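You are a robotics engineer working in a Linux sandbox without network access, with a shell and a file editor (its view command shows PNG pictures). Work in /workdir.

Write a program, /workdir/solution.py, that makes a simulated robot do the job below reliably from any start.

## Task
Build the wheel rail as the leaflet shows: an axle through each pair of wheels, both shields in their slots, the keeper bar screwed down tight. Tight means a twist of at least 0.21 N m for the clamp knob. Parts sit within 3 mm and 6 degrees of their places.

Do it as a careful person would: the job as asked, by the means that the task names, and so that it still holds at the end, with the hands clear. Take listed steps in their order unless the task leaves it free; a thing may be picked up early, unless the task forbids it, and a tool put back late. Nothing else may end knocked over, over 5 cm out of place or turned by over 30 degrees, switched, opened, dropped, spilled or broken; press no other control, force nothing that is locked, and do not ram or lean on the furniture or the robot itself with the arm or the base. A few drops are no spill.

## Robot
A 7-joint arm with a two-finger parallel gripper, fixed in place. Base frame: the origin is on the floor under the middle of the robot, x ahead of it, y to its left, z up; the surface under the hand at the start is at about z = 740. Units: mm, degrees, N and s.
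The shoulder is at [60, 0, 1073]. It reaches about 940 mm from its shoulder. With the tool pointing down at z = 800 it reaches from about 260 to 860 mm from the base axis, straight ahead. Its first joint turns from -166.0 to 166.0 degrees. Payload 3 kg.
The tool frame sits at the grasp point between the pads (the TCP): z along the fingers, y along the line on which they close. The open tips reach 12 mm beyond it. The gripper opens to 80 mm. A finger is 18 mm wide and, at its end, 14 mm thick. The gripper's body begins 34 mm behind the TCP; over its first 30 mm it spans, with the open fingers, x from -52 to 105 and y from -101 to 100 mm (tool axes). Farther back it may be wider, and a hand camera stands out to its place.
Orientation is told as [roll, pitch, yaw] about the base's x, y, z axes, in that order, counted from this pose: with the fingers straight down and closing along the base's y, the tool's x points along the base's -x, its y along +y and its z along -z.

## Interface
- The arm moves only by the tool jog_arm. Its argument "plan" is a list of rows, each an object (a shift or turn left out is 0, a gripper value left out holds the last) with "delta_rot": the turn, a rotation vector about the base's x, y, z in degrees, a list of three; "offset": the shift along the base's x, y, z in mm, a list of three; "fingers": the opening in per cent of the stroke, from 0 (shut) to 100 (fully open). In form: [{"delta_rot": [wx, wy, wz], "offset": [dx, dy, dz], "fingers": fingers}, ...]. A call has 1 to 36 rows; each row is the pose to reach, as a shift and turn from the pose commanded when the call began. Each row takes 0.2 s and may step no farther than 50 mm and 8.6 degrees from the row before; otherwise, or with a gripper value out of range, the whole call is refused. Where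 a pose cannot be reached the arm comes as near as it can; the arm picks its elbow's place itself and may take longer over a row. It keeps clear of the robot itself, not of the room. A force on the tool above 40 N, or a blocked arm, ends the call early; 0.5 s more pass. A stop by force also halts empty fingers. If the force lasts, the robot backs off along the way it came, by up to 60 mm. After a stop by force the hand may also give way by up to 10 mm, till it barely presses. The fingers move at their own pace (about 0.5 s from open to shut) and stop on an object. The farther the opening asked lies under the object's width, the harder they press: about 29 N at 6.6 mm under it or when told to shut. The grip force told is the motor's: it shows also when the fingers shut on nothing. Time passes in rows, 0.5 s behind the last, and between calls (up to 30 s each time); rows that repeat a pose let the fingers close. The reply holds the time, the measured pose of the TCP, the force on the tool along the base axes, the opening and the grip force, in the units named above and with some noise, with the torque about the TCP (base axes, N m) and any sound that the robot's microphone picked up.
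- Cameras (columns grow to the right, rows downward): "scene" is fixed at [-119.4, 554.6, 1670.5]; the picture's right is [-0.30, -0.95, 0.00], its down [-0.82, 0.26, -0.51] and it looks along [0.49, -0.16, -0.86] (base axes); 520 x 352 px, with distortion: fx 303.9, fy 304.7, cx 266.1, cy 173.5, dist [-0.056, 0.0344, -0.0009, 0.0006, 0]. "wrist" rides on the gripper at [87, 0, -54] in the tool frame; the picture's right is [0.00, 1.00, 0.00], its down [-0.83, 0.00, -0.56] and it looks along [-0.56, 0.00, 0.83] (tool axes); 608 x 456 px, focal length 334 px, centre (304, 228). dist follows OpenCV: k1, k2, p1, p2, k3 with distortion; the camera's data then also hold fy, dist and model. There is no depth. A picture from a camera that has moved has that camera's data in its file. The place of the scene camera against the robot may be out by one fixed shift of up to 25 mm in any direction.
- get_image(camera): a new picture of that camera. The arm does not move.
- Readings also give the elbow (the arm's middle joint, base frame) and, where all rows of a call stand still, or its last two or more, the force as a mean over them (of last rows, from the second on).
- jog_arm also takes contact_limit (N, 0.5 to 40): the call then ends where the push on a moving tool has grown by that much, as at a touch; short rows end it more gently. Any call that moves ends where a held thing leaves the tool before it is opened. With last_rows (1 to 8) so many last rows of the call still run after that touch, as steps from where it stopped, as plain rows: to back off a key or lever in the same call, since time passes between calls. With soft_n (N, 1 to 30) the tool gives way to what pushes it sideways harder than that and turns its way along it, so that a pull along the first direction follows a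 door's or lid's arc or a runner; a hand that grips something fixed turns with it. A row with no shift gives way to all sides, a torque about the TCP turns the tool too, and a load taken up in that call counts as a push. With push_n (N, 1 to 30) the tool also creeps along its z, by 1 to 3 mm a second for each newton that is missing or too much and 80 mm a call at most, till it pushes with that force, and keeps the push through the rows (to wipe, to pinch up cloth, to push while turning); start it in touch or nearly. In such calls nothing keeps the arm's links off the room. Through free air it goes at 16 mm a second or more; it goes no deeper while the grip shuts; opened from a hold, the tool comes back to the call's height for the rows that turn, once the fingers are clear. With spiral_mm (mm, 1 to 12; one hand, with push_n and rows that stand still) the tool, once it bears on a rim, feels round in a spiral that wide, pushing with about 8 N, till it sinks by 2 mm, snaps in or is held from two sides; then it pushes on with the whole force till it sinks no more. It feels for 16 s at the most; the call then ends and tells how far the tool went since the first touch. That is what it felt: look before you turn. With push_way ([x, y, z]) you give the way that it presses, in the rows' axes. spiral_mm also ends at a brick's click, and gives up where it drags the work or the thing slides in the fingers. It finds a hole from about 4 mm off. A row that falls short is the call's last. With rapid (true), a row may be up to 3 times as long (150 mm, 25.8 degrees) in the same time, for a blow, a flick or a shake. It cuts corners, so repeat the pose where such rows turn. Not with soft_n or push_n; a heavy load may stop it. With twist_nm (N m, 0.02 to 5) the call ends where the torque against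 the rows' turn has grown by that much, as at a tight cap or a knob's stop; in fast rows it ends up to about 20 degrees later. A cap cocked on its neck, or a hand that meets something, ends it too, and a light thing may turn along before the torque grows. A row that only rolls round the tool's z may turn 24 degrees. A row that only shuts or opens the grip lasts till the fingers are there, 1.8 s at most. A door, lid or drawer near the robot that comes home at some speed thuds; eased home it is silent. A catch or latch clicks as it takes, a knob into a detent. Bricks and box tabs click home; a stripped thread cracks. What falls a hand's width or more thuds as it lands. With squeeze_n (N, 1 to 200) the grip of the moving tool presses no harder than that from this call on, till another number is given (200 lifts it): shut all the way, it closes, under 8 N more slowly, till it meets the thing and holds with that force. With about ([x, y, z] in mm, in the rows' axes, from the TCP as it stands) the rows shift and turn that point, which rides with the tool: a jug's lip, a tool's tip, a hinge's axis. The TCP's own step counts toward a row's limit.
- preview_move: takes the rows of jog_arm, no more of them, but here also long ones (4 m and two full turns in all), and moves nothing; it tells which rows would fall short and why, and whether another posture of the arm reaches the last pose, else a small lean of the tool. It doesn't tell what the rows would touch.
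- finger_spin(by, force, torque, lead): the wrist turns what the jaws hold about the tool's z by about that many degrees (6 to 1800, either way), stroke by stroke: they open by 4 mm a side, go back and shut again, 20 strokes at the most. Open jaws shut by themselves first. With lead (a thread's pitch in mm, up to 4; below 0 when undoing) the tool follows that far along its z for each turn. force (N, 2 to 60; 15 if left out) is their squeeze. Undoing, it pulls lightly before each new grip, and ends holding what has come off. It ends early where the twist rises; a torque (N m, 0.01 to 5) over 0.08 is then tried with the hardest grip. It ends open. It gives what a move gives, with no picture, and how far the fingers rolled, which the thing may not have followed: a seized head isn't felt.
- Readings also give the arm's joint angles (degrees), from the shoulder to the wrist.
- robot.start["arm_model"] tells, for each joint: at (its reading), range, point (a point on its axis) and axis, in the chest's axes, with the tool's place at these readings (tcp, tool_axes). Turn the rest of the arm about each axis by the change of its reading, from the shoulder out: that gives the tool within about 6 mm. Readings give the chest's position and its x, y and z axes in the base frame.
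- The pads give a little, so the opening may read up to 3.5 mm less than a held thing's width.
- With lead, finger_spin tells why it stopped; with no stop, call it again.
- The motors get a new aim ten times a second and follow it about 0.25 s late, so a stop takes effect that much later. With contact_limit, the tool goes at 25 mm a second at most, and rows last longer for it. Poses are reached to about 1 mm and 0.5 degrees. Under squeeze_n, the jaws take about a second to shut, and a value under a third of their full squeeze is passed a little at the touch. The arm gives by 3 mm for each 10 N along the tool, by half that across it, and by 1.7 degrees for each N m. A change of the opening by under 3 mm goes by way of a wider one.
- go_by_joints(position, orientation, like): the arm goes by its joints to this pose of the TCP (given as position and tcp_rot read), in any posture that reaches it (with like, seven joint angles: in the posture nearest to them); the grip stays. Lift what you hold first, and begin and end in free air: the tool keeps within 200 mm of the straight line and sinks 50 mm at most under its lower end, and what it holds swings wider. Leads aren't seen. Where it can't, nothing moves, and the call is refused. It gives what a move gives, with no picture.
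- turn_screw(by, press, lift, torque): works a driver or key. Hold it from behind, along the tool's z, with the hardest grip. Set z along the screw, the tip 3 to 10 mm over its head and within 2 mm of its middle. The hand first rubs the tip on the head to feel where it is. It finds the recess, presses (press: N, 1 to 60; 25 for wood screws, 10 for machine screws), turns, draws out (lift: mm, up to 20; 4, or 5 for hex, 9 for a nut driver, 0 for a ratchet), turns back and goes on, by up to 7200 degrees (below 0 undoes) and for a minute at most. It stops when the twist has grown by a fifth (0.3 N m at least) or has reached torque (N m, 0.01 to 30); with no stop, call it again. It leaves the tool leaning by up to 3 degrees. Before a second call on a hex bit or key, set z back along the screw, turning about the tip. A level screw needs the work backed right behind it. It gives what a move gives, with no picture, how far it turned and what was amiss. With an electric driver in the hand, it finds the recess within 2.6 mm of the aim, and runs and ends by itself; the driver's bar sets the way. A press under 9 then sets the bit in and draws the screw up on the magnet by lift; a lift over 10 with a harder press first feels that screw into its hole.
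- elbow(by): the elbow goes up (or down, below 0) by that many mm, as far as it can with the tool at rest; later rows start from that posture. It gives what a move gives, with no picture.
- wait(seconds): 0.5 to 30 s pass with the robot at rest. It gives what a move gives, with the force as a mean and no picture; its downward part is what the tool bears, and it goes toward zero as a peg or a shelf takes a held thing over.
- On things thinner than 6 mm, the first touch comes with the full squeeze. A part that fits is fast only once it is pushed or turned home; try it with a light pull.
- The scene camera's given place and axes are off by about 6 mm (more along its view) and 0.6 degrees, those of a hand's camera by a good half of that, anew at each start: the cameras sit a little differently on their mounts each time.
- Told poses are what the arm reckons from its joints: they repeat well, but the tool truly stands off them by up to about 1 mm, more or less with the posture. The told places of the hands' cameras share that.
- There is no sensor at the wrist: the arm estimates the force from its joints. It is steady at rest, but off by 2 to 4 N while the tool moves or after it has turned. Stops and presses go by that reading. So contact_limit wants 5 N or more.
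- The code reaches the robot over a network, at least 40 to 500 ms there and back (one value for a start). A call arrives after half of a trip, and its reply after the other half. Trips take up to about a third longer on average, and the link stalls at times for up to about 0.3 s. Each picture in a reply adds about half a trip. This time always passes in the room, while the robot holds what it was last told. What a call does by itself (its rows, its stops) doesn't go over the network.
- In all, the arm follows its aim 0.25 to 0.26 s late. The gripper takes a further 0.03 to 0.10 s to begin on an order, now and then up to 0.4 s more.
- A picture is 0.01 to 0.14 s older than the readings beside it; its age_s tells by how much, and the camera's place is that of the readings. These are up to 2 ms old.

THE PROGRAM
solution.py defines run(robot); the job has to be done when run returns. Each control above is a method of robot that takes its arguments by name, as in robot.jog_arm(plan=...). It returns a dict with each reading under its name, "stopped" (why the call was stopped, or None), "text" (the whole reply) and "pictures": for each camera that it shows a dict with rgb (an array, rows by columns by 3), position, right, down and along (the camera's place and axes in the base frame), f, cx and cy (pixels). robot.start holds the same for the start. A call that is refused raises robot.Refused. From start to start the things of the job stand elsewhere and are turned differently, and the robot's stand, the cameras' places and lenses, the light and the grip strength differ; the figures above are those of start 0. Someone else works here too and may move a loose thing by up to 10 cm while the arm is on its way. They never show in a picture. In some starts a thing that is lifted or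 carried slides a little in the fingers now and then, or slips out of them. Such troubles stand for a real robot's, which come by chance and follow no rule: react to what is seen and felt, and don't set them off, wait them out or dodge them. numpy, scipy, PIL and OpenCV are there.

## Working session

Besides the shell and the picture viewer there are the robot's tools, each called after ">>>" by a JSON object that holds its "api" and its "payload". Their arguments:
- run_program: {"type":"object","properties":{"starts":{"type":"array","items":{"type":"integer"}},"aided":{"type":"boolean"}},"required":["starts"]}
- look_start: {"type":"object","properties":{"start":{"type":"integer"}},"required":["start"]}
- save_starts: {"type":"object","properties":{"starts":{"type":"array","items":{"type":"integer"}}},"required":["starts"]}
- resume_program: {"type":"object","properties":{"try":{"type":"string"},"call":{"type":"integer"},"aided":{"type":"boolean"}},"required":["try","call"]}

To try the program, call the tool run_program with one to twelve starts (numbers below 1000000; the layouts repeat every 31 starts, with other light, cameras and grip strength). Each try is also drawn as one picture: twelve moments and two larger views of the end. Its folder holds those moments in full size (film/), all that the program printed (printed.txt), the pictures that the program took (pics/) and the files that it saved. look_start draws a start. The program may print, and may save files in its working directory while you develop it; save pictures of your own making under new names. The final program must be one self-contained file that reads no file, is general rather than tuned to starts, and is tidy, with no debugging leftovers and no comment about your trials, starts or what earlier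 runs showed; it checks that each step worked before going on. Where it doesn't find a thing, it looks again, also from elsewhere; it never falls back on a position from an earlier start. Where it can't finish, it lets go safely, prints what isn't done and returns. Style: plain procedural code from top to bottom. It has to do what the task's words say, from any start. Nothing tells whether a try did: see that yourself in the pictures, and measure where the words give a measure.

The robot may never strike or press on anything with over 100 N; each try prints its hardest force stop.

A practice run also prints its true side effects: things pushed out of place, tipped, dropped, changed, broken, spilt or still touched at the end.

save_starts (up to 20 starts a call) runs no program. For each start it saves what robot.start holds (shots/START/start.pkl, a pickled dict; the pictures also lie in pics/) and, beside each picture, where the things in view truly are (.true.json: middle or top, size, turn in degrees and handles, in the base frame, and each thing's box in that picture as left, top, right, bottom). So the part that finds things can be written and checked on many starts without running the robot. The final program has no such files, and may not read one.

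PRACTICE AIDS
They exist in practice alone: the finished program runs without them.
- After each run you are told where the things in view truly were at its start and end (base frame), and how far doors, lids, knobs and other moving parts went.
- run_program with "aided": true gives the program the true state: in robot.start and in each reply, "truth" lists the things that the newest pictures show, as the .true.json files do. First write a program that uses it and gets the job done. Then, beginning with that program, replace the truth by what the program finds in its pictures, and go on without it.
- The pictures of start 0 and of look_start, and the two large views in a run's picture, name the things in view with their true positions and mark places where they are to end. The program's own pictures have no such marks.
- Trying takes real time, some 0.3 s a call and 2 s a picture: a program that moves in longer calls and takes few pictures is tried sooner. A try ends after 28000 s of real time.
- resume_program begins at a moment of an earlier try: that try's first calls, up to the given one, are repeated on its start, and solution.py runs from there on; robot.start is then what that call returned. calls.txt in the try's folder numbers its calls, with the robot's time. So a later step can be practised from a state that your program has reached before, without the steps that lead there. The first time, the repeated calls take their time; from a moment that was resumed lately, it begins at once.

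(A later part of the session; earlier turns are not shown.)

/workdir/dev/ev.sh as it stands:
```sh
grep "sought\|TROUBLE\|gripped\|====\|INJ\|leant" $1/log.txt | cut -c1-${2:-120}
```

```bash
cd /workdir; for r in 11 22 24; do sh dev/ev.sh runs/023_start$r 100 | sed -n '/DONE 3/,$p' | sed 's/the axle has slipped out of the fingers/slip/' | head -36; echo; done
```

```text
110 ==== DONE 3 wheel
120 gripped axle 6.90 [0.32 0.05 0.16] [606.5 26.0 766.8 9.27 0.00 0.00] True
122 INJECTED 3
127 TROUBLE slip [593.2 335.4 882.2 -180.0 0.00 -141.2] 0.00
143 sought axle False [604.1 264.9 766.8 0.00 0.00 35.5]
154 gripped axle 6.70 [0.39 -0.14 0.48] [605.2 25.9 766.9 9.43 0.00 0.00] True
179 ==== DONE 8 axle
188 gripped axle 6.90 [0.35 0.56 0.57] [615.4 21.9 766.8 14.0 0.00 0.00] True
190 INJECTED 5
195 TROUBLE slip [526.8 370.1 882.3 -179.8 -0.20 -134.2] 0.00
213 sought axle True [566.7 325.3 745.4 0.00 0.07 43.3]
224 gripped axle 6.40 [-0.10 -0.19 0.22] [602.1 32.7 753.8 10.6 1.61 0.46] False
239 gripped axle 6.90 [-0.01 -0.23 -0.44] [606.2 26.0 766.8 9.64 0.00 0.00] True
262 ==== DONE 9 axle
271 gripped axle 6.90 [0.23 0.06 0.26] [627.0 18.1 766.8 17.3 0.00 0.00] True
273 INJECTED 2
278 TROUBLE slip [636.3 231.5 881.9 180.0 0.00 -141.9] 0.00
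284 sought axle False [656.0 194.3 766.8 0.00 0.00 35.5]
294 gripped axle 6.90 [0.24 -0.07 0.29] [626.6 18.1 766.8 17.1 -0.00 0.00] True
309 TROUBLE the fingers did not get the axle's tail [445.4 434.9 785.0 -179.7 -0.10 -123.8] 0.00
352 TROUBLE a place to look at is out of reach [94.7 793.8 948.7 179.8 0.00 -92.1] 79.80
366 gripped axle 6.90 [-0.19 -0.17 -0.43] [642.8 14.4 766.8 21.0 -0.00 0.00] True
400 TROUBLE the axle does not go into the first wheel [446.1 436.0 780.8 179.9 -0.30 -124.0] 7.10
403 TROUBLE slip [492.1 399.3 880.3 179.7 -0.60 -129.2] 0.00
410 sought axle True [447.2 420.5 752.8 0.00 8.93 -132.1]
420 TROUBLE the fingers met something on the way to the axle [444.8 418.2 776.0 -178.7 9.30 -132.6] 
428 sought axle True [446.8 420.6 752.4 0.00 9.64 -132.1]
438 TROUBLE the fingers met something on the way to the axle [444.1 418.0 775.1 179.6 9.60 -132.2] 2
446 sought axle True [446.8 420.6 752.6 -0.00 9.55 -132.3]
456 TROUBLE the fingers met something on the way to the axle [444.1 417.6 776.3 -177.8 9.60 -132.5] 
464 sought axle True [446.7 420.5 752.0 0.00 9.34 -132.1]
474 TROUBLE the fingers met something on the way to the axle [443.8 417.9 775.8 179.8 9.60 -132.1] 2
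481 sought axle True [432.3 440.2 753.1 -0.00 -10.5 50.3]
492 TROUBLE the fingers met something on the way to the axle [429.2 437.7 776.0 -179.3 10.5 -129.6] 
499 sought axle True [446.8 421.0 752.2 0.00 9.48 -132.0]
509 TROUBLE the fingers met something on the way to the axle [443.0 418.5 777.6 -175.3 9.60 -132.1] 

131 ==== DONE 3 wheel
142 gripped axle 6.80 [0.32 0.38 0.67] [633.0 16.5 766.4 48.0 -0.00 -0.00] True
144 INJECTED 3
150 TROUBLE slip [613.3 238.6 882.2 179.9 -0.10 -117.3] 0.00
171 sought axle False [667.9 179.2 766.4 -0.00 0.00 64.5]
185 gripped axle 6.80 [0.37 -0.08 -0.05] [633.7 16.4 766.3 48.3 -0.00 -0.00] True
213 ==== DONE 8 axle
224 gripped axle 6.80 [0.29 0.40 -0.43] [666.5 13.9 766.4 51.3 -0.00 -0.00] True
226 INJECTED 2
232 TROUBLE slip [677.7 190.7 882.0 -180.0 0.10 -115.9] 0.00
241 sought axle False [707.1 159.0 766.4 -0.00 0.00 64.6]
254 gripped axle 6.80 [0.16 1.04 -0.07] [666.6 13.8 766.5 51.0 -0.00 -0.00] True
282 ==== DONE 9 axle
292 gripped axle 6.80 [0.14 -0.04 0.07] [702.0 11.5 766.4 53.4 -0.00 -0.00] True
294 INJECTED 2
300 TROUBLE slip [715.4 170.7 882.2 179.9 -0.10 -116.3] 0.00
309 sought axle False [748.5 140.7 766.4 -0.00 0.00 64.4]
321 gripped axle 6.80 [-0.06 0.42 -0.44] [703.3 11.5 766.3 53.0 -0.00 -0.00] True
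339 TROUBLE the fingers did not get the axle's tail [467.3 297.3 785.0 -179.7 0.10 -124.1] 0.00
373 sought axle True [470.5 303.0 764.7 0.00 28.9 -124.2]
386 gripped axle 6.80 [-0.50 0.47 0.03] [510.2 36.4 764.6 17.5 -0.49 -11.7] False
407 gripped axle 6.80 [-0.08 -0.02 -0.23] [635.1 16.2 766.4 47.7 -0.00 -0.00] True
412 TROUBLE slip [467.2 299.6 882.5 -179.8 -0.20 -124.3] 0.00
424 sought axle True [467.6 284.1 751.0 -0.00 9.51 -138.0]
436 gripped axle 6.80 [0.45 -0.15 -0.02] [496.8 34.9 754.6 6.89 -0.62 -9.61] False
456 gripped axle 6.80 [0.23 -0.05 -0.33] [635.9 16.3 766.4 48.3 -0.00 -0.00] True
473 TROUBLE the fingers did not get the axle's tail [465.9 296.2 784.4 -179.7 -0.10 -124.6] 0.00
483 sought axle True [469.2 301.1 763.6 0.00 28.3 -123.8]
495 gripped axle 6.80 [0.24 -0.30 -0.08] [508.5 36.4 763.9 18.3 -0.25 -10.6] False
516 gripped axle 6.80 [-0.31 -0.00 -0.63] [636.2 16.2 766.4 47.8 -0.00 -0.00] True
533 TROUBLE the fingers did not get the axle's tail [466.8 297.9 785.0 -180.0 0.10 -124.1] 0.00
542 sought axle True [469.2 300.6 763.7 0.00 27.9 -123.6]
555 gripped axle 6.80 [0.38 0.17 0.23] [507.8 36.3 763.8 20.7 5.71 -8.80] False
575 gripped axle 6.80 [0.14 0.31 -0.24] [637.2 16.3 766.4 47.8 -0.00 -0.00] True
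582 TROUBLE slip [467.8 299.7 882.0 179.9 0.10 -123.9] 0.00
658 TROUBLE a place to look at is out of reach [143.4 783.6 948.6 179.9 -0.30 -96.0] 80.20

122 ==== DONE 3 wheel
132 gripped axle 6.90 [0.09 -0.25 -0.08] [514.7 32.8 766.0 27.4 -0.00 -0.00] True
134 INJECTED 2
140 TROUBLE slip [482.6 313.7 881.7 179.9 -0.20 -121.8] 0.00
148 sought axle False [492.7 278.7 766.0 -0.00 0.00 60.2]
159 gripped axle 6.90 [0.03 0.01 0.15] [514.3 32.8 766.1 27.8 -0.00 0.00] True
185 ==== DONE 8 axle
195 gripped axle 6.90 [0.60 0.43 0.12] [535.3 28.6 766.0 31.5 -0.00 0.00] True
197 INJECTED 3
203 TROUBLE slip [500.1 329.0 882.3 -180.0 0.10 -124.5] 0.00
222 sought axle False [531.1 257.5 766.0 -0.00 0.00 60.1]
235 gripped axle 6.90 [0.33 0.14 -0.41] [537.1 28.6 766.1 31.9 -0.00 0.00] True
241 TROUBLE slip [501.1 331.2 882.5 -180.0 -0.10 -124.3] 0.00
260 sought axle False [531.2 257.7 766.0 -0.00 0.00 60.2]
273 gripped axle 6.90 [0.19 -0.27 0.54] [537.4 28.7 766.0 31.7 -0.00 0.00] True
298 ==== DONE 9 axle
308 gripped axle 6.90 [0.55 -0.34 0.41] [559.5 24.8 766.0 35.3 -0.00 0.00] True
310 INJECTED 3
316 TROUBLE slip [529.7 311.1 882.5 -180.0 -0.10 -125.2] 0.00
335 sought axle False [570.0 237.4 766.0 -0.00 0.00 60.2]
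348 gripped axle 6.90 [-0.27 0.49 -0.08] [562.3 25.0 766.1 35.5 -0.00 0.00] True
364 TROUBLE the fingers did not get the axle's tail [347.8 497.7 783.8 -180.0 0.00 -140.6] 0.00
427 TROUBLE the axle is nowhere to be seen [-91.9 402.3 1099.9 171.7 -20.2 -67.8] 79.90
443 gripped axle 6.90 [0.62 0.35 0.11] [586.0 21.3 766.0 38.6 -0.00 0.00] True
481 TROUBLE the axle does not go into the first wheel [348.8 496.9 781.8 -180.0 -0.40 -140.5] 7.30
505 gripped axle 6.90 [-0.05 0.31 -0.69] [513.9 32.8 766.0 28.1 -0.00 0.00] True
510 TROUBLE the axle has slid in the fingers [348.8 497.5 881.3 179.9 0.00 -140.3] 6.90
527 gripped axle 6.90 [0.34 0.13 -0.40] [515.5 32.8 766.0 27.4 -0.00 0.00] True
543 TROUBLE the fingers did not get the axle's tail [347.5 496.5 783.7 179.9 0.30 -140.4] 0.00
616 TROUBLE the axle is nowhere to be seen [-91.4 402.1 1099.9 171.5 -20.0 -67.7] 79.90
616 ==== FAILED 10 axle
631 sought axle True [354.4 501.1 765.5 0.00 29.0 -139.5]
646 gripped axle 6.90 [-0.21 0.17 -0.01] [581.1 59.6 765.4 161.2 -8.37 -27.9] False
648 INJECTED 4
654 TROUBLE slip [381.1 472.2 882.1 -170.7 -23.1 16.1] 0.00
684 sought axle True [518.6 262.5 766.8 -0.00 -0.54 -119.4]
```

```bash
cd /workdir; wc -l src/*.py; cat src/a_shapes.py
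```

```text
  231 src/a_shapes.py
  354 src/b_vision.py
  257 src/c_motion.py
  277 src/d_find.py
  506 src/e_work.py
   29 src/z_dev.py
 1654 total
"""Builds the wheel rail: wheels, axles, shields, keeper bar and clamp knobs, in that order.

Every thing is a set of convex solids. They serve to measure it by its edges in the wrist
camera's pictures, to tell what hides what, and to keep the hand clear of it.
Units are mm, degrees and N; poses are 4 x 4 matrices.
"""
from itertools import product

import cv2
import numpy as np
from numpy.linalg import inv, norm
from scipy.ndimage import map_coordinates, maximum_filter1d
from scipy.spatial import ConvexHull
from scipy.spatial.transform import Rotation

BENCH_Z = 740.0
SIDES = (-1, 1)
ONE_COLOURED = ('axle', 'shield', 'keeper', 'knob')
UP = np.array([0.0, 0.0, 1.0])


# ---------------------------------------------------------------- poses

def pose(x=0.0, y=0.0, z=0.0, yaw=0.0, pitch=0.0, roll=0.0):
    m = np.eye(4)
    m[:3, :3] = Rotation.from_euler('xyz', [roll, pitch, yaw], degrees=True).as_matrix()
    m[:3, 3] = x, y, z
    return m


def turn(vector):
    return Rotation.from_rotvec(vector, degrees=True).as_matrix()


def turn_between(a, b):
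    """The rotation vector that takes pose a to pose b."""
    return Rotation.from_matrix(b[:3, :3] @ a[:3, :3].T).as_rotvec(degrees=True)


def moved(m, shift, rotation=(0, 0, 0)):
    """The pose shifted, and turned about its own origin."""
    out = m.copy()
    out[:3, :3] = turn(rotation) @ m[:3, :3]
    out[:3, 3] += shift
    return out


def apply(m, points):
    return np.asarray(points, float) @ m[:3, :3].T + m[:3, 3]


def heading(vector):
    return np.degrees(np.arctan2(vector[1], vector[0]))


def tilt(m):
    """The angle between the pose's z and the vertical."""
    return np.degrees(np.arccos(np.clip(m[2, 2], -1, 1)))


def wrap(angle, period=360):
    return (angle + period / 2) % period - period / 2


# ---------------------------------------------------------------- shapes

def grid(xs, ys, zs):
    """All combinations of the coordinates; two of each give a box."""
    return np.array(list(product(*map(np.atleast_1d, (xs, ys, zs)))), float)


def both(value):
    return -value, value


def lathe(axis, profile, centre=(0, 0, 0), count=24):
    """Rings about a coordinate axis, one for each (place on the axis, radius)."""
    a = np.arange(count) * 2 * np.pi / count
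    rings = np.vstack([np.c_[np.full(count, h), r * np.cos(a), r * np.sin(a)] for h, r in profile])
    return np.roll(rings, axis, axis=1) + centre


def border(xs, ys, z, step=45):
    """Points along the sides of a level rectangle."""
    along = [np.linspace(a, b, int((b - a) / step) + 2) for a, b in (xs, ys)]
    return np.vstack([grid(along[0], ys, z), grid(xs, along[1][1:-1], z)])


def depth_outside(shape, points):
    """How far each point lies outside the shape (below 0: inside)."""
    sides = points @ shape['planes'][:, :3].T + shape['planes'][:, 3]
    return np.maximum.reduceat(sides, shape['firsts'], axis=1).min(axis=1)


def make_shape(solids, marks=(), step=1.5):
    """Face planes and edge points of convex solids; marks are (colour, points) to know it by."""
    planes, edges = [], []
    for corners in solids:
        hull = ConvexHull(corners)
        planes.append(np.unique(hull.equations.round(5), axis=0))
        for face, k in product(range(len(hull.simplices)), range(3)):
            other = hull.neighbors[face, k]
            left, right = hull.equations[[face, other], :3]
            if other > face and left @ right < 0.9999:
                a, b = corners[hull.simplices[face, [k - 1, k - 2]]]
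                length = norm(b - a)
                count = max(1, int(length / step))
                points = a + np.outer((np.arange(count) + 0.5) / count, b - a)
                edges.append(np.c_[points, np.tile(np.r_[(b - a) / length, left, right], (count, 1))])
    corners = np.vstack(solids)
    shape = {'planes': np.vstack(planes), 'firsts': np.cumsum([0] + [len(p) for p in planes[:-1]]),
             'low': corners.min(axis=0), 'high': corners.max(axis=0), 'marks': marks}
    edges = np.vstack(edges).reshape(-1, 4, 3)
    point, _, left, right = edges.transpose(1, 0, 2)
    in_the_open = np.minimum(depth_outside(shape, point + 0.1 * left), depth_outside(shape, point + 0.1 * right))
    on_a_flat = depth_outside(shape, point + 0.3 * (left + right)) > 0
    shape['edges'] = edges[(in_the_open > 0) | ~on_a_flat & (depth_outside(shape, point) > -0.05)]
    return shape


def board_marks(xs, ys, z):
    inner, outer = np.array([8, -8]), np.array([-10, 10])
    return [('grey', border(xs + inner, ys + inner, z)), ('wood', border(xs + outer, ys + outer, z))]


STATIONS = (-96, -32, 32, 96)
STUD_X = 178


def frame_shape():
    solids = [grid(both(195), both(61.5), (0, 12))]
    ends = [(-134, -134)] + [(x + s * 4.2, x + s * 5.3) for x in STATIONS for s in SIDES] + [(134, 134)]
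    for ys in (both(8.9), (30.7, 38.4), (-38.4, -30.7)):
        solids.append(grid(both(134), ys, (12, 40.4)))
        for (low_a, top_a), (low_b, top_b) in zip(ends[::2], ends[1::2]):
            solids.append(np.vstack([grid((low_a, low_b), ys, 40.4), grid((top_a, top_b), ys, 49)]))
    post = (((134, 143.2), (42.8, 47.9)), ((134, 143.2), (53.25, 58.4)), ((143.2, 150.8), (42.8, 58.4)))
    solids += [grid(xs, ys, (12, 40.4)) * mirror for xs, ys in post for mirror in grid(SIDES, SIDES, 1)]
    for x in both(STUD_X):
        solids += [lathe(2, ((12, 11), (28.7, 11)), (x, 0, 0)), lathe(2, ((28.7, 2.9), (44.5, 2.9)), (x, 0, 0))]
    posts = grid((-147, -142, -137, 137, 142, 147), (-55, -46, 46, 55), 36)
    return make_shape(solids, board_marks(both(195), both(61.5), 12.1) + [('black', posts)])


def wheel_shape():
    rim = np.array([(4.9, 26.8), (6.2, 27.8), (7.5, 27.9), (8.8, 27.5), (9.7, 26.8), (10, 25.2)])
    solids = [lathe(1, rim * [s, 1], count=48) for s in SIDES] + [lathe(1, ((-4.9, 26.75), (4.9, 26.75)), count=48)]
    return make_shape(solids, [('yellow', lathe(1, ((-7.5, 28), (7.5, 28))))])


WHEEL_SLOTS = grid(both(44), (-93, -31, 31, 93), 39.3)


def wheel_tray_shape():
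    solids = [grid(both(85), both(120), (0, 8))]
    for slot, s in product(WHEEL_SLOTS * [1, 1, 0], SIDES):
        solids.append(grid(both(15), (10.7 * s, 14.7 * s), (8, 20)) + slot)
        solids.append(np.vstack([grid((3 * s, 21 * s), both(10), 8), grid(21 * s, both(10), 18.5)]) + slot)
    return make_shape(solids, board_marks(both(85), both(120), 8.1))


AXLE_SLOTS = grid((-66, -22, 22, 66), 0, 26.3)


def axle_shape():
    return make_shape([lathe(0, ((-46, 2.2), (-42, 4), (42, 4), (46, 2.2)))],
                      [('shiny', grid(np.linspace(-42, 42, 8), 0, 0))], step=0.8)


def axle_board_shape():
    solids = [grid(both(90), (-170, 70), (0, 8.3))] + [grid(both(85), (26 * s, 34 * s), (8.3, 22.4)) for s in SIDES]
    for x, mirror in product(AXLE_SLOTS[:, 0], grid(SIDES, SIDES, 1)):
        solids.append(grid((4.5, 8.3), (26, 34), (22.4, 27)) * mirror + [x, 0, 0])
    return make_shape(solids, board_marks(both(90), (-170, 70), 8.4) + [
        ('plain', grid((-65, 0, 65), (-145, -80), 8.4))])


SHIELD_SLOTS = grid(0, both(21), 28.3)


def shield_shape():
    return make_shape([grid(both(141.7), both(1.9), both(23))],
                      [('green', grid(np.linspace(-136, 136, 18), 0, (-10, 6, 22)))])


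def shield_tray_shape():
    solids = [grid(both(200), (-35, 81), (0, 5.2))]
    for y, mirror in product(SHIELD_SLOTS[:, 1], grid(SIDES, SIDES, 1)):
        solids.append(grid((90, 109.5), (2.6, 9.6), (5.2, 21.2)) * mirror + [0, y, 0])
    return make_shape(solids, board_marks(both(200), (-35, 81), 5.3))


def keeper_shape():
    solids = [grid(both(144), both(7.7), (21.8, 37.7))]
    for s in SIDES:
        solids += [grid((136 * s, 146.5 * s), both(7.7), (0, 30)), grid((146.5 * s, 192 * s), both(10.9), (0, 4.5)),
                   lathe(2, ((3, 3.7), (4.65, 3.7)), (STUD_X * s, 0, 0))]
    inside = np.vstack([grid(np.linspace(-140, 140, 15), both(3), 35), grid((-187, -163, 163, 187), both(6), 2.5)])
    return make_shape(solids, [('red', inside)])


def knob_shape():
    outline = ((14.6, 0.4), (13.9, 1.9), (11.2, 4.6))
    lobe = np.vstack([grid(x, both(y), (10.4, 23.1)) for x, y in outline])
    solids = [apply(pose(yaw=yaw), lobe) for yaw in range(0, 360, 60)]
    solids += [lathe(2, ((10.4, 12.1), (23.1, 12.1))), lathe(2, ((0, 7.8), (10.4, 7.8)))]
    return make_shape(solids, [('orange', lathe(2, ((12, 4), (20, 9.5)), count=6))], step=0.8)


def leaflet_shape():
    """The leaflet on its stand, from the middle of its lower edge."""
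    along = np.linspace(-208, 208, 12)
    return make_shape([np.vstack([grid(both(216), 0, (0, 4)), grid(both(216), 180, (0, 272))])], [
        ('grey', grid(along, 8, 16)), ('grey', grid(along, 56, 88)),
        ('wood', grid(along, -8, 0)), ('wood', grid(both(226), (0, 10, 20), 0))], step=4)


SHAPES = {
    'frame': frame_shape(), 'wheel': wheel_shape(), 'wheel tray': wheel_tray_shape(), 'axle': axle_shape(),
    'axle board': axle_board_shape(), 'shield': shield_shape(), 'shield tray': shield_tray_shape(),
    'keeper': keeper_shape(), 'knob': knob_shape(), 'leaflet': leaflet_shape(),
    'finger': make_shape([grid(both(9), (0, 14), (-8, 11.7)),
                          np.vstack([grid(both(9), (0, 14.5), -8), grid(both(10.5), (0, 26), (-26, -34))])], step=3),
    'open pads': make_shape([grid(both(8.8), ys, (-6.2, 8.75)) * [1, s, 1]
                             for ys in ((40.1, 49.3), (49.32, 54.2)) for s in SIDES]),
    'hand': make_shape([np.vstack([grid(both(18), both(98), -36), grid(both(26), both(102), -50),
                                   grid(both(33), both(102), -100)]),
                        np.vstack([grid((0, 88), both(30), -48), grid((0, 125), both(30), (-80, -100))]),
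                        grid((-52, 0), both(40), (-100, -45)), lathe(2, ((-290, 60), (-100, 60)), count=8)], step=8),
}
```

```bash
cd /workdir; cat src/b_vision.py
```

```text
# ---------------------------------------------------------------- what is known

STATE = {}
THINGS = []
TOOL = {'id': -1, 'kind': 'tool', 'pose': np.eye(4), 'on': None, 'lost': False}


def add_thing(kind, place, on=None):
    """Notes a thing; with `on`, its pose counts from that thing and rides with it."""
    THINGS.append({'id': len(THINGS), 'kind': kind, 'pose': place, 'on': on, 'lost': on is None,
                   'fallen': False, 'placed': False, 'least share': 0.3, 'strokes': 0})
    return THINGS[-1]


def where(thing):
    return where(thing['on']) @ thing['pose'] if thing['on'] else thing['pose']


def set_place(thing, place, on):
    thing['on'], thing['pose'] = on, inv(where(on)) @ place if on else place


def lose(thing):
    """Notes that the thing is not where it was; a part may then lie in any way."""
    thing.update({'lost': True, 'fallen': thing['kind'] in RACKS, 'placed': False})


def things(*kinds):
    return [thing for thing in THINGS if thing['kind'] in kinds]


def the(kind):
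    return things(kind)[0]


def known(thing):
    return not thing['lost'] and (thing['on'] is None or known(thing['on']))


def bodies(among=THINGS, without=()):
    return [(SHAPES[t['kind']], where(t)) for t in among if t not in without and known(t)]


def finger_bodies(tool, opening):
    return [(SHAPES['finger'], tool @ pose(yaw=yaw) @ pose(y=opening / 2)) for yaw in (0, 180)]


# ---------------------------------------------------------------- pictures

WOOD_CHROMA = np.array([0.18, -0.22])
EDGE_MIN = 3.5


def make_view(picture, tool, opening):
    rgb = picture['rgb'].astype(np.float32)
    return {'rgb': rgb, 'tones': 16 * np.sqrt(cv2.GaussianBlur(rgb, (0, 0), 0.6) + 10), 'tool': tool,
            'fingers': finger_bodies(tool, opening), 'f': picture['f'],
            'centre': np.array([picture['cx'], picture['cy']]) - 0.5}


def camera(view):
    return view['tool'] @ STATE['mount']


def project(view, points):
    """Pixels of the points, and which of them lie in the picture."""
    local = apply(inv(camera(view)), points)
    pixels = view['centre'] + view['f'] * local[:, :2] / np.maximum(local[:, 2:], 1)
    size = view['rgb'].shape[1::-1]
    return pixels, (local[:, 2] > 10) & (pixels > 3).all(axis=1) & (pixels < np.subtract(size, 4)).all(axis=1)


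def hidden(points, eye, obstacles, grown=-0.1):
    """Which points have an obstacle, grown by so much, between them and the eye."""
    out = np.zeros(len(points), bool)
    for shape, place in obstacles:
        to_local = inv(place)
        start, end = apply(to_local, points), apply(to_local, eye)
        ray = end - start + 1e-9
        a, b = (shape['low'] - grown - start) / ray, (shape['high'] + grown - start) / ray
        near = ~out & (np.minimum(a, b).max(axis=1).clip(0) < np.maximum(a, b).min(axis=1))
        if near.any():
            normals, offsets = shape['planes'][:, :3], shape['planes'][:, 3] - grown
            at_start, at_end = start[near] @ normals.T + offsets, normals @ end + offsets
            crossing = at_start / (at_start - at_end + 1e-9)
            enter = np.where(at_start > 0, np.where(at_end > 0, 2, crossing), 0)
            leave = np.where((at_start <= 0) & (at_end > 0), crossing, 1)
            out[near] = (np.maximum.reduceat(enter, shape['firsts'], axis=1)
                         < np.minimum.reduceat(leave, shape['firsts'], axis=1)).any(axis=1)
    return out


def in_sight(view, points, obstacles):
    seen = project(view, points)[1]
    eye = camera(view)[:3, 3]
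    seen[seen] = ~hidden(points[seen], eye, view['fingers'], 0.6)
    seen[seen] = ~hidden(points[seen], eye, obstacles)
    return seen


def chroma(view):
    """Log red and log blue against green, and log green."""
    logs = np.log(cv2.GaussianBlur(view['rgb'], (0, 0), 0.7) + 8)
    return np.dstack([logs[..., 0] - logs[..., 1], logs[..., 2] - logs[..., 1], logs[..., 1]])


def balance_colours(views):
    """Takes the bench's wood, the commonest warm colour, as the reference for all colours."""
    pixels = np.vstack([chroma(view)[::4, ::4].reshape(-1, 3) for view in views])
    wood = np.median(pixels[pixels[:, 0] - pixels[:, 1] > 0.3], axis=0)
    for _ in range(3):
        wood = np.median(pixels[norm(pixels[:, :2] - wood[:2], axis=1) < 0.12], axis=0)
    STATE['cast'] = wood - np.r_[WOOD_CHROMA, 0]


def colours(view):
    if 'colours' not in view:
        red, blue, light = (chroma(view) - STATE['cast']).transpose(2, 0, 1)
        grey = np.hypot(red + 0.01, blue - 0.025) < 0.1
        contrast = cv2.morphologyEx(light, cv2.MORPH_GRADIENT, np.ones((7, 7)))
        streaks = sum(cv2.morphologyEx(light, way, np.ones((9, 9))) for way in (cv2.MORPH_TOPHAT, cv2.MORPH_BLACKHAT))
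        view['colours'] = {
            'wood': np.hypot(red - WOOD_CHROMA[0], blue - WOOD_CHROMA[1]) < 0.11,
            'grey': grey & (light > -0.8), 'black': (light < -0.7) & (np.hypot(red, blue) < 0.2),
            'plain': grey & (contrast < 0.12),
            'shiny': (cv2.blur(streaks, (5, 5)) > 0.13) & (np.hypot(red, blue) < 0.22),
            'yellow': (blue < -0.25) & (red < -0.25 * blue), 'green': (red < -0.065) & (blue < -0.3 * red),
            'orange': (red > 0.36) & (blue < -0.4 * red), 'red': (red > 0.3) & (blue > -0.3 * red)}
    return view['colours']


def coloured(view, colour, points):
    column, row = project(view, points)[0].round().astype(int).T
    return colours(view)[colour][row, column]


def colour_share(thing, views):
    """The share of a thing's marks in sight that show its colour."""
    hits, obstacles = [], bodies(without=[thing] if thing['kind'] in ONE_COLOURED else [])
    for view, (colour, marks) in product(views, SHAPES[thing['kind']]['marks']):
        points = apply(where(thing), marks)
        hits += list(coloured(view, colour, points[in_sight(view, points, obstacles)]))
    return np.mean(hits) if len(hits) > 2 else 0.0


# ---------------------------------------------------------------- finding things roughly

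CELL = 4
CELL_XS, CELL_YS = np.arange(-400, 1100, CELL), np.arange(-1000, 1050, CELL)


def uncovered(view, covers):
    """1 in the pixels that neither the fingers nor the covers take up, else 0."""
    free = np.ones(view['rgb'].shape[:2], np.float32)
    for shape, place in view['fingers'] + covers:
        points = apply(place, shape['edges'][:, 0])
        pixels, inside = project(view, points[apply(inv(camera(view)), points)[:, 2] > 10])
        if inside.any():
            outline = cv2.convexHull(pixels.astype(np.int32))
            cv2.fillConvexPoly(free, outline, 0)
            cv2.polylines(free, [outline], True, 0, 7)
    return free


def plan_map(views, frees, colour, z, doubt=0.1):
    """Seen from above: how far the views agree that the colour lies at that height."""
    total, count = 0.3 * doubt, doubt
    cells = np.array([[0, CELL, CELL_XS[0]], [CELL, 0, CELL_YS[0]], [0, 0, z], [0, 0, 1]])
    for view, free in zip(views, frees):
        lens = np.array([[view['f'], 0, view['centre'][0]], [0, view['f'], view['centre'][1]], [0, 0, 1]])
        layers = cv2.warpPerspective(np.dstack([colours(view)[colour] * free, free]),
                                     lens @ inv(camera(view))[:3] @ cells, (len(CELL_YS), len(CELL_XS)),
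                                     flags=cv2.INTER_LINEAR | cv2.WARP_INVERSE_MAP)
        total, count = total + layers[..., 0], count + layers[..., 1]
    return total / count


def likely_places(marks, views, covers, z, yaws, count=3):
    """The level poses at height z at which the views best show the marks, with their scores."""
    margin = 300 // CELL
    rows, columns = len(CELL_XS), len(CELL_YS)
    frees = [uncovered(view, covers) for view in views]
    maps = {(colour, h): np.pad((plan_map(views, frees, colour, z + h) * 100).astype(np.int16), margin)
            for colour, points in marks for h in set(points[:, 2])}
    best, best_yaw = np.zeros((rows, columns), np.int16), np.zeros((rows, columns))
    for yaw in yaws:
        score = np.zeros_like(best)
        for colour, points in marks:
            cells = (apply(pose(yaw=yaw), points)[:, :2] / CELL).round().astype(int) + margin
            for (i, j), h in zip(cells, points[:, 2]):
                score += maps[colour, h][i:i + rows, j:j + columns]
        best_yaw[score > best] = yaw
        best = np.maximum(best, score)
    places = []
    for _ in range(count):
        i, j = np.unravel_index(best.argmax(), best.shape)
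        score = best[i, j] / 100 / sum(len(points) for _, points in marks)
        places.append((score, pose(CELL_XS[i], CELL_YS[j], z, best_yaw[i, j])))
        cv2.circle(best, (int(j), int(i)), 24 // CELL, 0, -1)
    return places


def unexplained(view, kind):
    """1 in the pixels where no known thing could be taken for a part of that kind, else 0."""
    free = uncovered(view, bodies(things(kind, 'leaflet')))
    if kind == 'axle':
        for thing in filter(known, THINGS):
            for column, row in visible_edges(thing, view)[1].round().astype(int).tolist():
                cv2.circle(free, (column, row), 4, 0, -1)
    return free


def likely_poses(kind, views, count=6):
    """The poses, however turned, at which the views best show a part's colour, with their scores.
    They are bred from random tries."""
    chance = np.random.default_rng(0)
    colour, edges = SHAPES[kind]['marks'][0][0], chance.permutation(SHAPES[kind]['edges'])[:90]
    marks = edges[:, 0] - 0.6 * (edges[:, 2] + edges[:, 3])
    frees = [unexplained(view, kind) for view in views]
    corner = np.array([CELL_XS[0], CELL_YS[0], STATE['bench'] - 2])
    volume = np.dstack([plan_map(views, frees, colour, corner[2] + z, 1) for z in range(0, 120, CELL)])
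    cells = np.argwhere(volume > 0.5)
    if not len(cells):
        return []
    weights = volume[tuple(cells.T)].astype(float) ** 10
    angles = np.c_[chance.uniform(-180, 180, 20000), chance.normal(0, 6, 20000), chance.uniform(-180, 180, 20000)]
    tries = np.c_[corner + CELL * chance.choice(cells, 20000, p=weights / weights.sum()), angles]
    tries[:, :3] -= Rotation.from_euler('xyz', angles, degrees=True).apply(chance.choice(marks, 20000))

    def score(numbers):
        turns = Rotation.from_euler('xyz', numbers[:, 3:], degrees=True).as_matrix()
        points = (turns @ marks.T + (numbers[:, :3] - corner)[..., None]) / CELL
        return map_coordinates(volume, points.transpose(1, 0, 2), order=1).mean(axis=1)

    tries = tries[np.argsort(-score(tries))[:400]]
    sizes = norm([marks[:, [1, 2]], marks[:, [0, 2]], marks[:, [0, 1]]], axis=2).max(axis=1)
    for step in np.geomspace(8, 0.7, 16):
        brood = tries + chance.normal(0, step, (16, *tries.shape)) * np.r_[0.6, 0.6, 0.6, np.degrees(1 / sizes)]
        brood[0] = tries
        scores = score(brood.reshape(-1, 6)).reshape(16, -1)
        tries = brood[scores.argmax(axis=0), np.arange(len(tries))]
    poses, scores = [], scores.max(axis=0)
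    for k in np.argsort(-scores):
        place = pose(*tries[k, :3], *tries[k, :2:-1])
        apart = [depth_outside(SHAPES[kind], apply(inv(other) @ place, marks)).max() for _, other in poses]
        if len(poses) < count and min(apart, default=np.inf) > 5:
            poses.append((scores[k], place))
    return poses


# ---------------------------------------------------------------- measuring things by their edges

def visible_edges(thing, view):
    """Points on the edges and outlines that the view shows, with their pixels and normals."""
    place, edges = where(thing), SHAPES[thing['kind']]['edges']
    to_eye = apply(inv(place), camera(view)[:3, 3]) - edges[:, 0]
    left, right = ((edges[:, side] * to_eye).sum(axis=1) > 0 for side in (2, 3))
    sharp = (edges[:, 2] * edges[:, 3]).sum(axis=1) < 0.7
    edges = edges[(left != right) | sharp & left]
    points = apply(place, edges[:, 0])
    pixels = project(view, points)[0]
    along = project(view, apply(place, edges[:, 0] + 0.1 * edges[:, 1]))[0] - pixels
    along /= norm(along, axis=1, keepdims=True) + 1e-12
    spacing = np.where(abs(along) > 0.7, 4, 2)
    keep = np.unique(np.c_[pixels // spacing, spacing], axis=0, return_index=True)[1]
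    keep = keep[in_sight(view, points[keep], bodies())]
    return points[keep], pixels[keep], along[keep, ::-1] * [1, -1]


def edge_profiles(view, pixels, normals, reach):
    """The strength of edges across each pixel, in half pixels from -reach to reach."""
    steps = np.arange(-2 * reach - 1, 2 * reach + 2) / 2
    tones = 0
    for aside in (-1.5, 0, 1.5):
        at = (pixels + normals[:, ::-1] * [aside, -aside])[:, None] + normals[:, None] * steps[:, None]
        tones = tones + cv2.remap(view['tones'], at.astype(np.float32), None, cv2.INTER_CUBIC,
                                  borderMode=cv2.BORDER_REPLICATE) / 3
    return norm(tones[:, 2:] - tones[:, :-2], axis=2)


def nearest_edges(profiles):
    """For each profile: the offset in pixels of its clearest edge, and whether there is one."""
    before, here, after = profiles[:, :-2], profiles[:, 1:-1], profiles[:, 2:]
    offsets = (np.arange(here.shape[1]) - here.shape[1] // 2) / 2
    peaks = (here >= before) & (here > after) & (here > EDGE_MIN)
    best = np.arange(len(here)), (peaks * np.sqrt(here) / (1 + (offsets / offsets[-1]) ** 2)).argmax(axis=1)
    curve = np.minimum(before[best] - 2 * here[best] + after[best], -1e-6)
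    return offsets[best[1]] + 0.25 * (before[best] - after[best]) / curve * peaks[best], peaks[best]


def edge_evidence(thing, views, axes, reach):
    """Edge profiles, and how each edge shifts with the thing (6 columns) and with the camera (6 more)."""
    profiles, slopes = [np.zeros((0, 4 * reach + 1))], [np.zeros((0, 12))]
    for view in views:
        points, pixels, normals = visible_edges(thing, view)
        if len(points):
            eye = camera(view)
            local = apply(inv(eye), points)
            pull = np.c_[normals, -(normals * local[:, :2]).sum(axis=1) / local[:, 2]] * view['f'] / local[:, 2:]
            world = pull @ eye[:3, :3].T
            lever = np.radians(np.cross(points - where(thing)[:3, 3], world))
            in_tool = -world @ view['tool'][:3, :3]
            tool_lever = np.radians(np.cross(apply(inv(view['tool']), points), in_tool))
            slopes.append(np.c_[world @ axes, lever @ axes, in_tool, tool_lever])
            profiles.append(edge_profiles(view, pixels, normals, reach))
    return np.vstack(profiles), np.vstack(slopes)


def best_guess(profiles, slopes, spread):
    """Tries many small changes of pose and returns the one that lays most edges on edges."""
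    chance = np.random.default_rng(0)
    some = chance.permutation(len(slopes))[:400]
    strength, slopes = profiles[some] / (profiles[some] + 2 * EDGE_MIN), slopes[some]
    middle, best = strength.shape[1] // 2, np.zeros(len(spread))
    for scale in (1, 0.4, 0.15):
        width = 1 + 2 * int(0.25 * scale * np.median(norm(slopes * spread, axis=1)))
        blurred = cv2.blur(maximum_filter1d(strength, width, axis=1), (width, 1))
        tries = (best + chance.uniform(-scale, scale, (1500, len(spread))) * spread).clip(-spread, spread)
        tries[0] = best
        columns = (2 * tries @ slopes.T + middle).round().astype(int).clip(0, 2 * middle)
        scores = blurred[np.arange(len(slopes)), columns].mean(axis=1)
        best = tries[(scores - 0.004 * ((tries / spread) ** 2).sum(axis=1)).argmax()]
    return best


def fit(thing, views, spread, axes=np.eye(3), mount_spread=(1e-4,) * 6):
    """Moves the thing, by about the spread at most (3 shifts, 3 turns), till its edges lie on those
    in the views, and with a mount spread the camera too. Returns the share of its edges found."""
    spread, total = np.r_[spread, mount_spread], np.zeros(12)
    share = 0.0
    for reach in (30, 4, 3, 2, 2):
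        profiles, slopes = edge_evidence(thing, views, axes, reach)
        if len(slopes) < 12:
            return 0.0
        if reach > 4:
            change = best_guess(profiles, slopes, spread)
        else:
            offsets, found = nearest_edges(profiles)
            change, prior = np.zeros(12), (3 / spread) ** 2
            for _ in range(5):
                weighted = slopes.T * found / (1 + ((offsets - slopes @ change) * 4 / reach) ** 2)
                change = np.linalg.solve(weighted @ slopes + np.diag(prior), weighted @ offsets - prior * total)
            share = np.mean(found & (abs(offsets - slopes @ change) < 0.8))
        total += change
        set_place(thing, moved(where(thing), axes @ change[:3], axes @ change[3:6]), thing['on'])
        STATE['mount'] = moved(np.eye(4), change[6:9], change[9:]) @ STATE['mount']
    return share


def level(shift, yaw, height=0.01, tilt=0.001):
    """The spread for a thing that stands on something level."""
    return shift, shift, height, tilt, tilt, yaw
```

```bash
cd /workdir; cat src/c_motion.py
```

```text
# ---------------------------------------------------------------- where the hand can be

DOWN = np.diag([-1.0, 1.0, -1.0, 1.0])
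SHOULDER = np.array([60.0, 0.0, 1073.0])
UPPER_ARM, FOREARM = 326.6, 392.8
WRIST_RANGE = (-105, 195)
CARRY_Z = 882
BOARD_TOPS = {'frame': 12, 'wheel tray': 8, 'axle board': 8.3, 'shield tray': 5.2}


class Trouble(Exception):
    """A step did not go as it should."""


class Blocked(Trouble):
    """A part cannot be had for now."""


def tool_pose(radius, bearing, z, roll, lean_x, lean_y):
    """The tool's pose from its place, roll and lean, counted round the shoulder."""
    upright = pose(radius, 0, z, roll) @ DOWN
    return pose(*SHOULDER[:2], yaw=bearing) @ moved(upright, 0, (lean_x, lean_y, 0))


def tool_numbers(tool):
    """The reverse of tool_pose."""
    bearing = heading(tool[:3, 3] - SHOULDER)
    local = inv(pose(*SHOULDER[:2], yaw=bearing)) @ tool @ DOWN
    axis = np.cross(UP, local[:3, 2])
    lean = axis / (norm(axis) + 1e-12) * np.degrees(np.arctan2(norm(axis), local[2, 2]))
    middle = np.mean(WRIST_RANGE)
    roll = middle + wrap(heading(turn(-lean) @ local[:3, 0]) - middle)
    return np.array([local[0, 3], bearing, local[2, 3], roll, lean[0], lean[1]])


def distance_out(place):
    return norm((place[:3, 3] - SHOULDER)[:2])


def within_reach(tool):
    """Whether the arm's length and its last two joints allow the pose, with the elbow up."""
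    axis = tool[:3, 2]
    last_joint = tool[:3, 3] - 207 * axis - SHOULDER
    across = last_joint - last_joint @ axis * axis
    wrist = last_joint - 88 * across / norm(across)
    stretch, out = norm(wrist), norm(wrist[:2])
    if not (218 < stretch < 714 and norm(last_joint[:2]) > 230):
        return False
    at_wrist = np.degrees(np.arccos((FOREARM ** 2 + stretch ** 2 - UPPER_ARM ** 2) / (2 * FOREARM * stretch)))
    forearm = pose(yaw=heading(wrist), pitch=at_wrist + 12 - heading((out, wrist[2])))[:3, 0]
    bend = heading((forearm @ axis, forearm @ across / norm(across)))
    return bend > -25 and WRIST_RANGE[0] < tool_numbers(tool)[3] < WRIST_RANGE[1]


def held():
    return [thing for thing in THINGS if thing['on'] is TOOL]


def too_near(body, other, margin):
    for (shape, place), (other_shape, other_place) in ((body, other), (other, body)):
        points = apply(inv(other_place) @ place, shape['edges'][:, 0])
        points = points[((points > other_shape['low'] - margin) & (points < other_shape['high'] + margin)).all(axis=1)]
        if len(points) and depth_outside(other_shape, points).min() < margin:
            return True
    return False


def bounds(body):
    shape, place = body
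    corners = apply(place, grid(*zip(shape['low'], shape['high'])))
    return corners.min(axis=0), corners.max(axis=0)


def lowest_point(movers):
    return min(apply(place, shape['edges'][:, 0])[:, 2].min() for shape, place in movers)


def all_clear(movers, without, margin):
    """Whether the bodies keep the margin from all known things but those left out."""
    boxes = [bounds(mover) for mover in movers]
    for body in bodies(without=without):
        low, high = bounds(body)
        for mover, (mover_low, mover_high) in zip(movers, boxes):
            if (mover_low < high + margin).all() and (low < mover_high + margin).all():
                if too_near(mover, body, margin):
                    return False
    return True


def floor_under(place):
    """The height of the bench, or of the board on it, under the place."""
    spot = np.array([[*place[:2, 3], STATE['bench'] + 1]])
    return STATE['bench'] + max([0] + [top for kind, top in BOARD_TOPS.items() if known(the(kind))
                                       and depth_outside(SHAPES[kind], apply(inv(where(the(kind))), spot)) < 0])


def over_bench(tool, margin=15):
    """Whether the hand and the wrist keep inside the bench's ends, where a wall may stand."""
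    local = inv(STATE['bench middle']) @ tool
    hand = abs(apply(local, SHAPES['hand']['edges'][:, 0])[:, 0]).max()
    wrist = abs(apply(local, (0, 0, -230))[0]) + 115
    return max(hand, wrist) + margin < STATE['bench length'] / 2


def hand_fits(tool, opening, without=(), margin=0.3):
    hand = finger_bodies(tool, opening) + [(SHAPES['hand'], tool)]
    return (within_reach(tool) and over_bench(tool) and lowest_point(hand) > STATE['bench']
            and all_clear(hand, held() + list(without), margin))


# ---------------------------------------------------------------- moving

def note(reply):
    roll, pitch, yaw = reply['tcp_rot']
    TOOL['pose'] = pose(*reply['position'], yaw, pitch, roll) @ DOWN
    STATE['reply'], STATE['opening'] = reply, reply['opening']


def follow(path, openings=None, **options):
    """Runs through the poses, one a row. Returns False where a touch that was asked for ends it."""
    openings = openings or [None] * len(path)
    for first in range(0, len(path), 36):
        rows = []
        for goal, opening in zip(path[first:first + 36], openings[first:]):
            rows.append({'offset': (goal - STATE['aim'])[:3, 3].tolist(),
                         'delta_rot': turn_between(STATE['aim'], goal).tolist()})
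            if opening is not None:
                rows[-1]['fingers'] = min(100.0, opening / 0.8)
        note(STATE['robot'].jog_arm(plan=rows, **options))
        stopped = STATE['reply']['stopped']
        if stopped and 'left the tool' in stopped:
            note(STATE['robot'].wait(seconds=0.5))
            STATE['aim'] = TOOL['pose']
            if not held():
                return follow(path[first:], openings[first:], **options)
        reached = TOOL['pose']
        miss, miss_turn = (reached - goal)[:3, 3], turn_between(goal, reached)
        trace(len(rows), options, miss, miss_turn)  #DEV
        astray = norm(miss) > 6 or norm(miss_turn) > 4
        STATE['aim'] = reached if stopped or astray else moved(goal, 0.3 * miss, 0.3 * miss_turn)
        for part in held():
            if STATE['opening'] < part['width'] / 3:
                set_place(part, where(part), None)
                lose(part)
                raise Trouble(f"the {part['kind']} has slipped out of the fingers")
        if stopped and 'contact_limit' in options:
            return False
        if stopped or astray:
            STATE['mishaps'] += 1
            raise Blocked(f"a move fell short ({stopped or 'out of reach'})")
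    return True


def line(start, goal, step):
    shift, rotation = (goal - start)[:3, 3], turn_between(start, goal)
    count = int(max(norm(shift) / step, norm(rotation) / 7.5)) + 1
    return [moved(start, shift * k / count, rotation * k / count) for k in range(1, count + 1)]


def move(goal, step=30):
    follow(line(STATE['aim'], goal, step) + [goal])


def feel(goal, force=7, step=4):
    """Goes slowly to the goal. Returns False where the tool meets something first."""
    return follow(line(STATE['aim'], goal, step), contact_limit=force)


def set_fingers(opening, **options):
    follow([STATE['aim']] * 2, [opening] * 2, **options)


def raised(tool, z=CARRY_Z):
    return moved(tool, UP * max(0, z - tool[2, 3]))


def straighten_arm():
    """Brings the elbow back over the arm where it has wandered aside."""
    if abs(STATE['reply']['joint angles'][2]) > 40:
        move(raised(STATE['aim'], 950))
        reply, (_, bearing, _, roll, _, _) = STATE['reply'], tool_numbers(TOOL['pose'])
        note(STATE['robot'].go_by_joints(position=reply['position'], orientation=reply['tcp_rot'],
                                         like=[bearing, 0, 0, 130, 0, 40, -roll]))
        STATE['aim'] = TOOL['pose']
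        log('straightened', reply['joint angles'], STATE['reply']['joint angles'])  #DEV


def travel(goal, opening=None):
    """Goes up, round the shoulder and down to the goal, drawing in to pass what stands in the way."""
    if not held() and STATE['reply']['grip_force'] > 5 and STATE['opening'] > 2:
        set_fingers(STATE['opening'] + 6)
    straighten_arm()
    start, end = raised(STATE['aim']), raised(goal)
    a, b = tool_numbers(start), tool_numbers(end)
    for drawn_in in (0, 60, 130, 220):
        count = 1
        while True:
            way = [tool_pose(*(a + (b - a) * t - [drawn_in * np.sin(np.pi * t), 0, 0, 0, 0, 0]))
                   for t in np.linspace(0, 1, count + 1)]
            longest = max(max(norm((q - p)[:3, 3]) / 45, norm(turn_between(p, q)) / 8) for p, q in zip(way, way[1:]))
            if longest < 1 and count >= max(abs(b - a)[3] / 16, drawn_in / 20):
                break
            count = int(count * max(longest, 1)) + 1
        if all(hand_fits(step, 80, margin=10) for step in way[2:-2]):
            break
    path = line(STATE['aim'], start, 30) + way[1:] + line(end, goal, 30) + [goal]
    rising = len(line(STATE['aim'], start, 30))
    follow(path, [None] * rising + [None if held() else opening] * (len(path) - rising))


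def approach(goal, opening):
    """Goes straight to a goal close by, else from above."""
    if norm((goal - STATE['aim'])[:3, 3]) < 45 and STATE['reply']['grip_force'] < 5:
        move(goal)
    else:
        travel(moved(goal, UP * 22), opening)
        if not feel(goal, 9):
            raise Trouble('the fingers met something on the way down')


def snap():
    picture = STATE['robot'].get_image(camera='wrist')['pictures']['wrist']
    tool = TOOL['pose'].copy()
    tool[:3, :3] = camera_axes(picture) @ STATE['told mount'][:3, :3].T
    keep(tool)  #DEV
    return make_view(picture, tool, STATE['opening'])


def camera_axes(picture):
    return Rotation.from_matrix(np.array([picture['right'], picture['down'], picture['along']]).T).as_matrix()


def look_at(place, across=0, height=255):
    """A picture from above the place, or as near to that as the arm gets."""
    bearing = heading(place[:3, 3] - SHOULDER)
    for aside, (pitch, back) in product((0, 20, -20, 35, -35),
                                        ((26, 0), (26, -60), (15, 50), (15, -110), (0, 120), (-15, 200))):
        eye = pose(*place[:2, 3], STATE['bench'], bearing, roll=aside) @ pose(-back, 0, height, across, pitch) @ DOWN
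        tool = eye @ pose(*-STATE['mount'][:3, 3])
        if hand_fits(tool, 80, margin=8):
            travel(tool, 80)
            return snap()
    raise Blocked('a place to look at is out of reach')


def look_down_on(thing, height=255):
    """A picture from above, with a long thing's length across it."""
    place = where(thing)
    across = wrap(heading(place[:3, 0]) + 90 - heading(place[:3, 3] - SHOULDER), 180)
    return look_at(place, across * (thing['kind'] in ('frame', 'shield', 'keeper')), height)


def look_around(place):
    """Pictures of the place from three sides."""
    middle = pose(*place[:3, 3], heading(place[:3, 3] - SHOULDER))
    return [look_at(middle @ pose(x, y), height=265) for x, y in ((35, -100), (-80, 0), (35, 100))]
```

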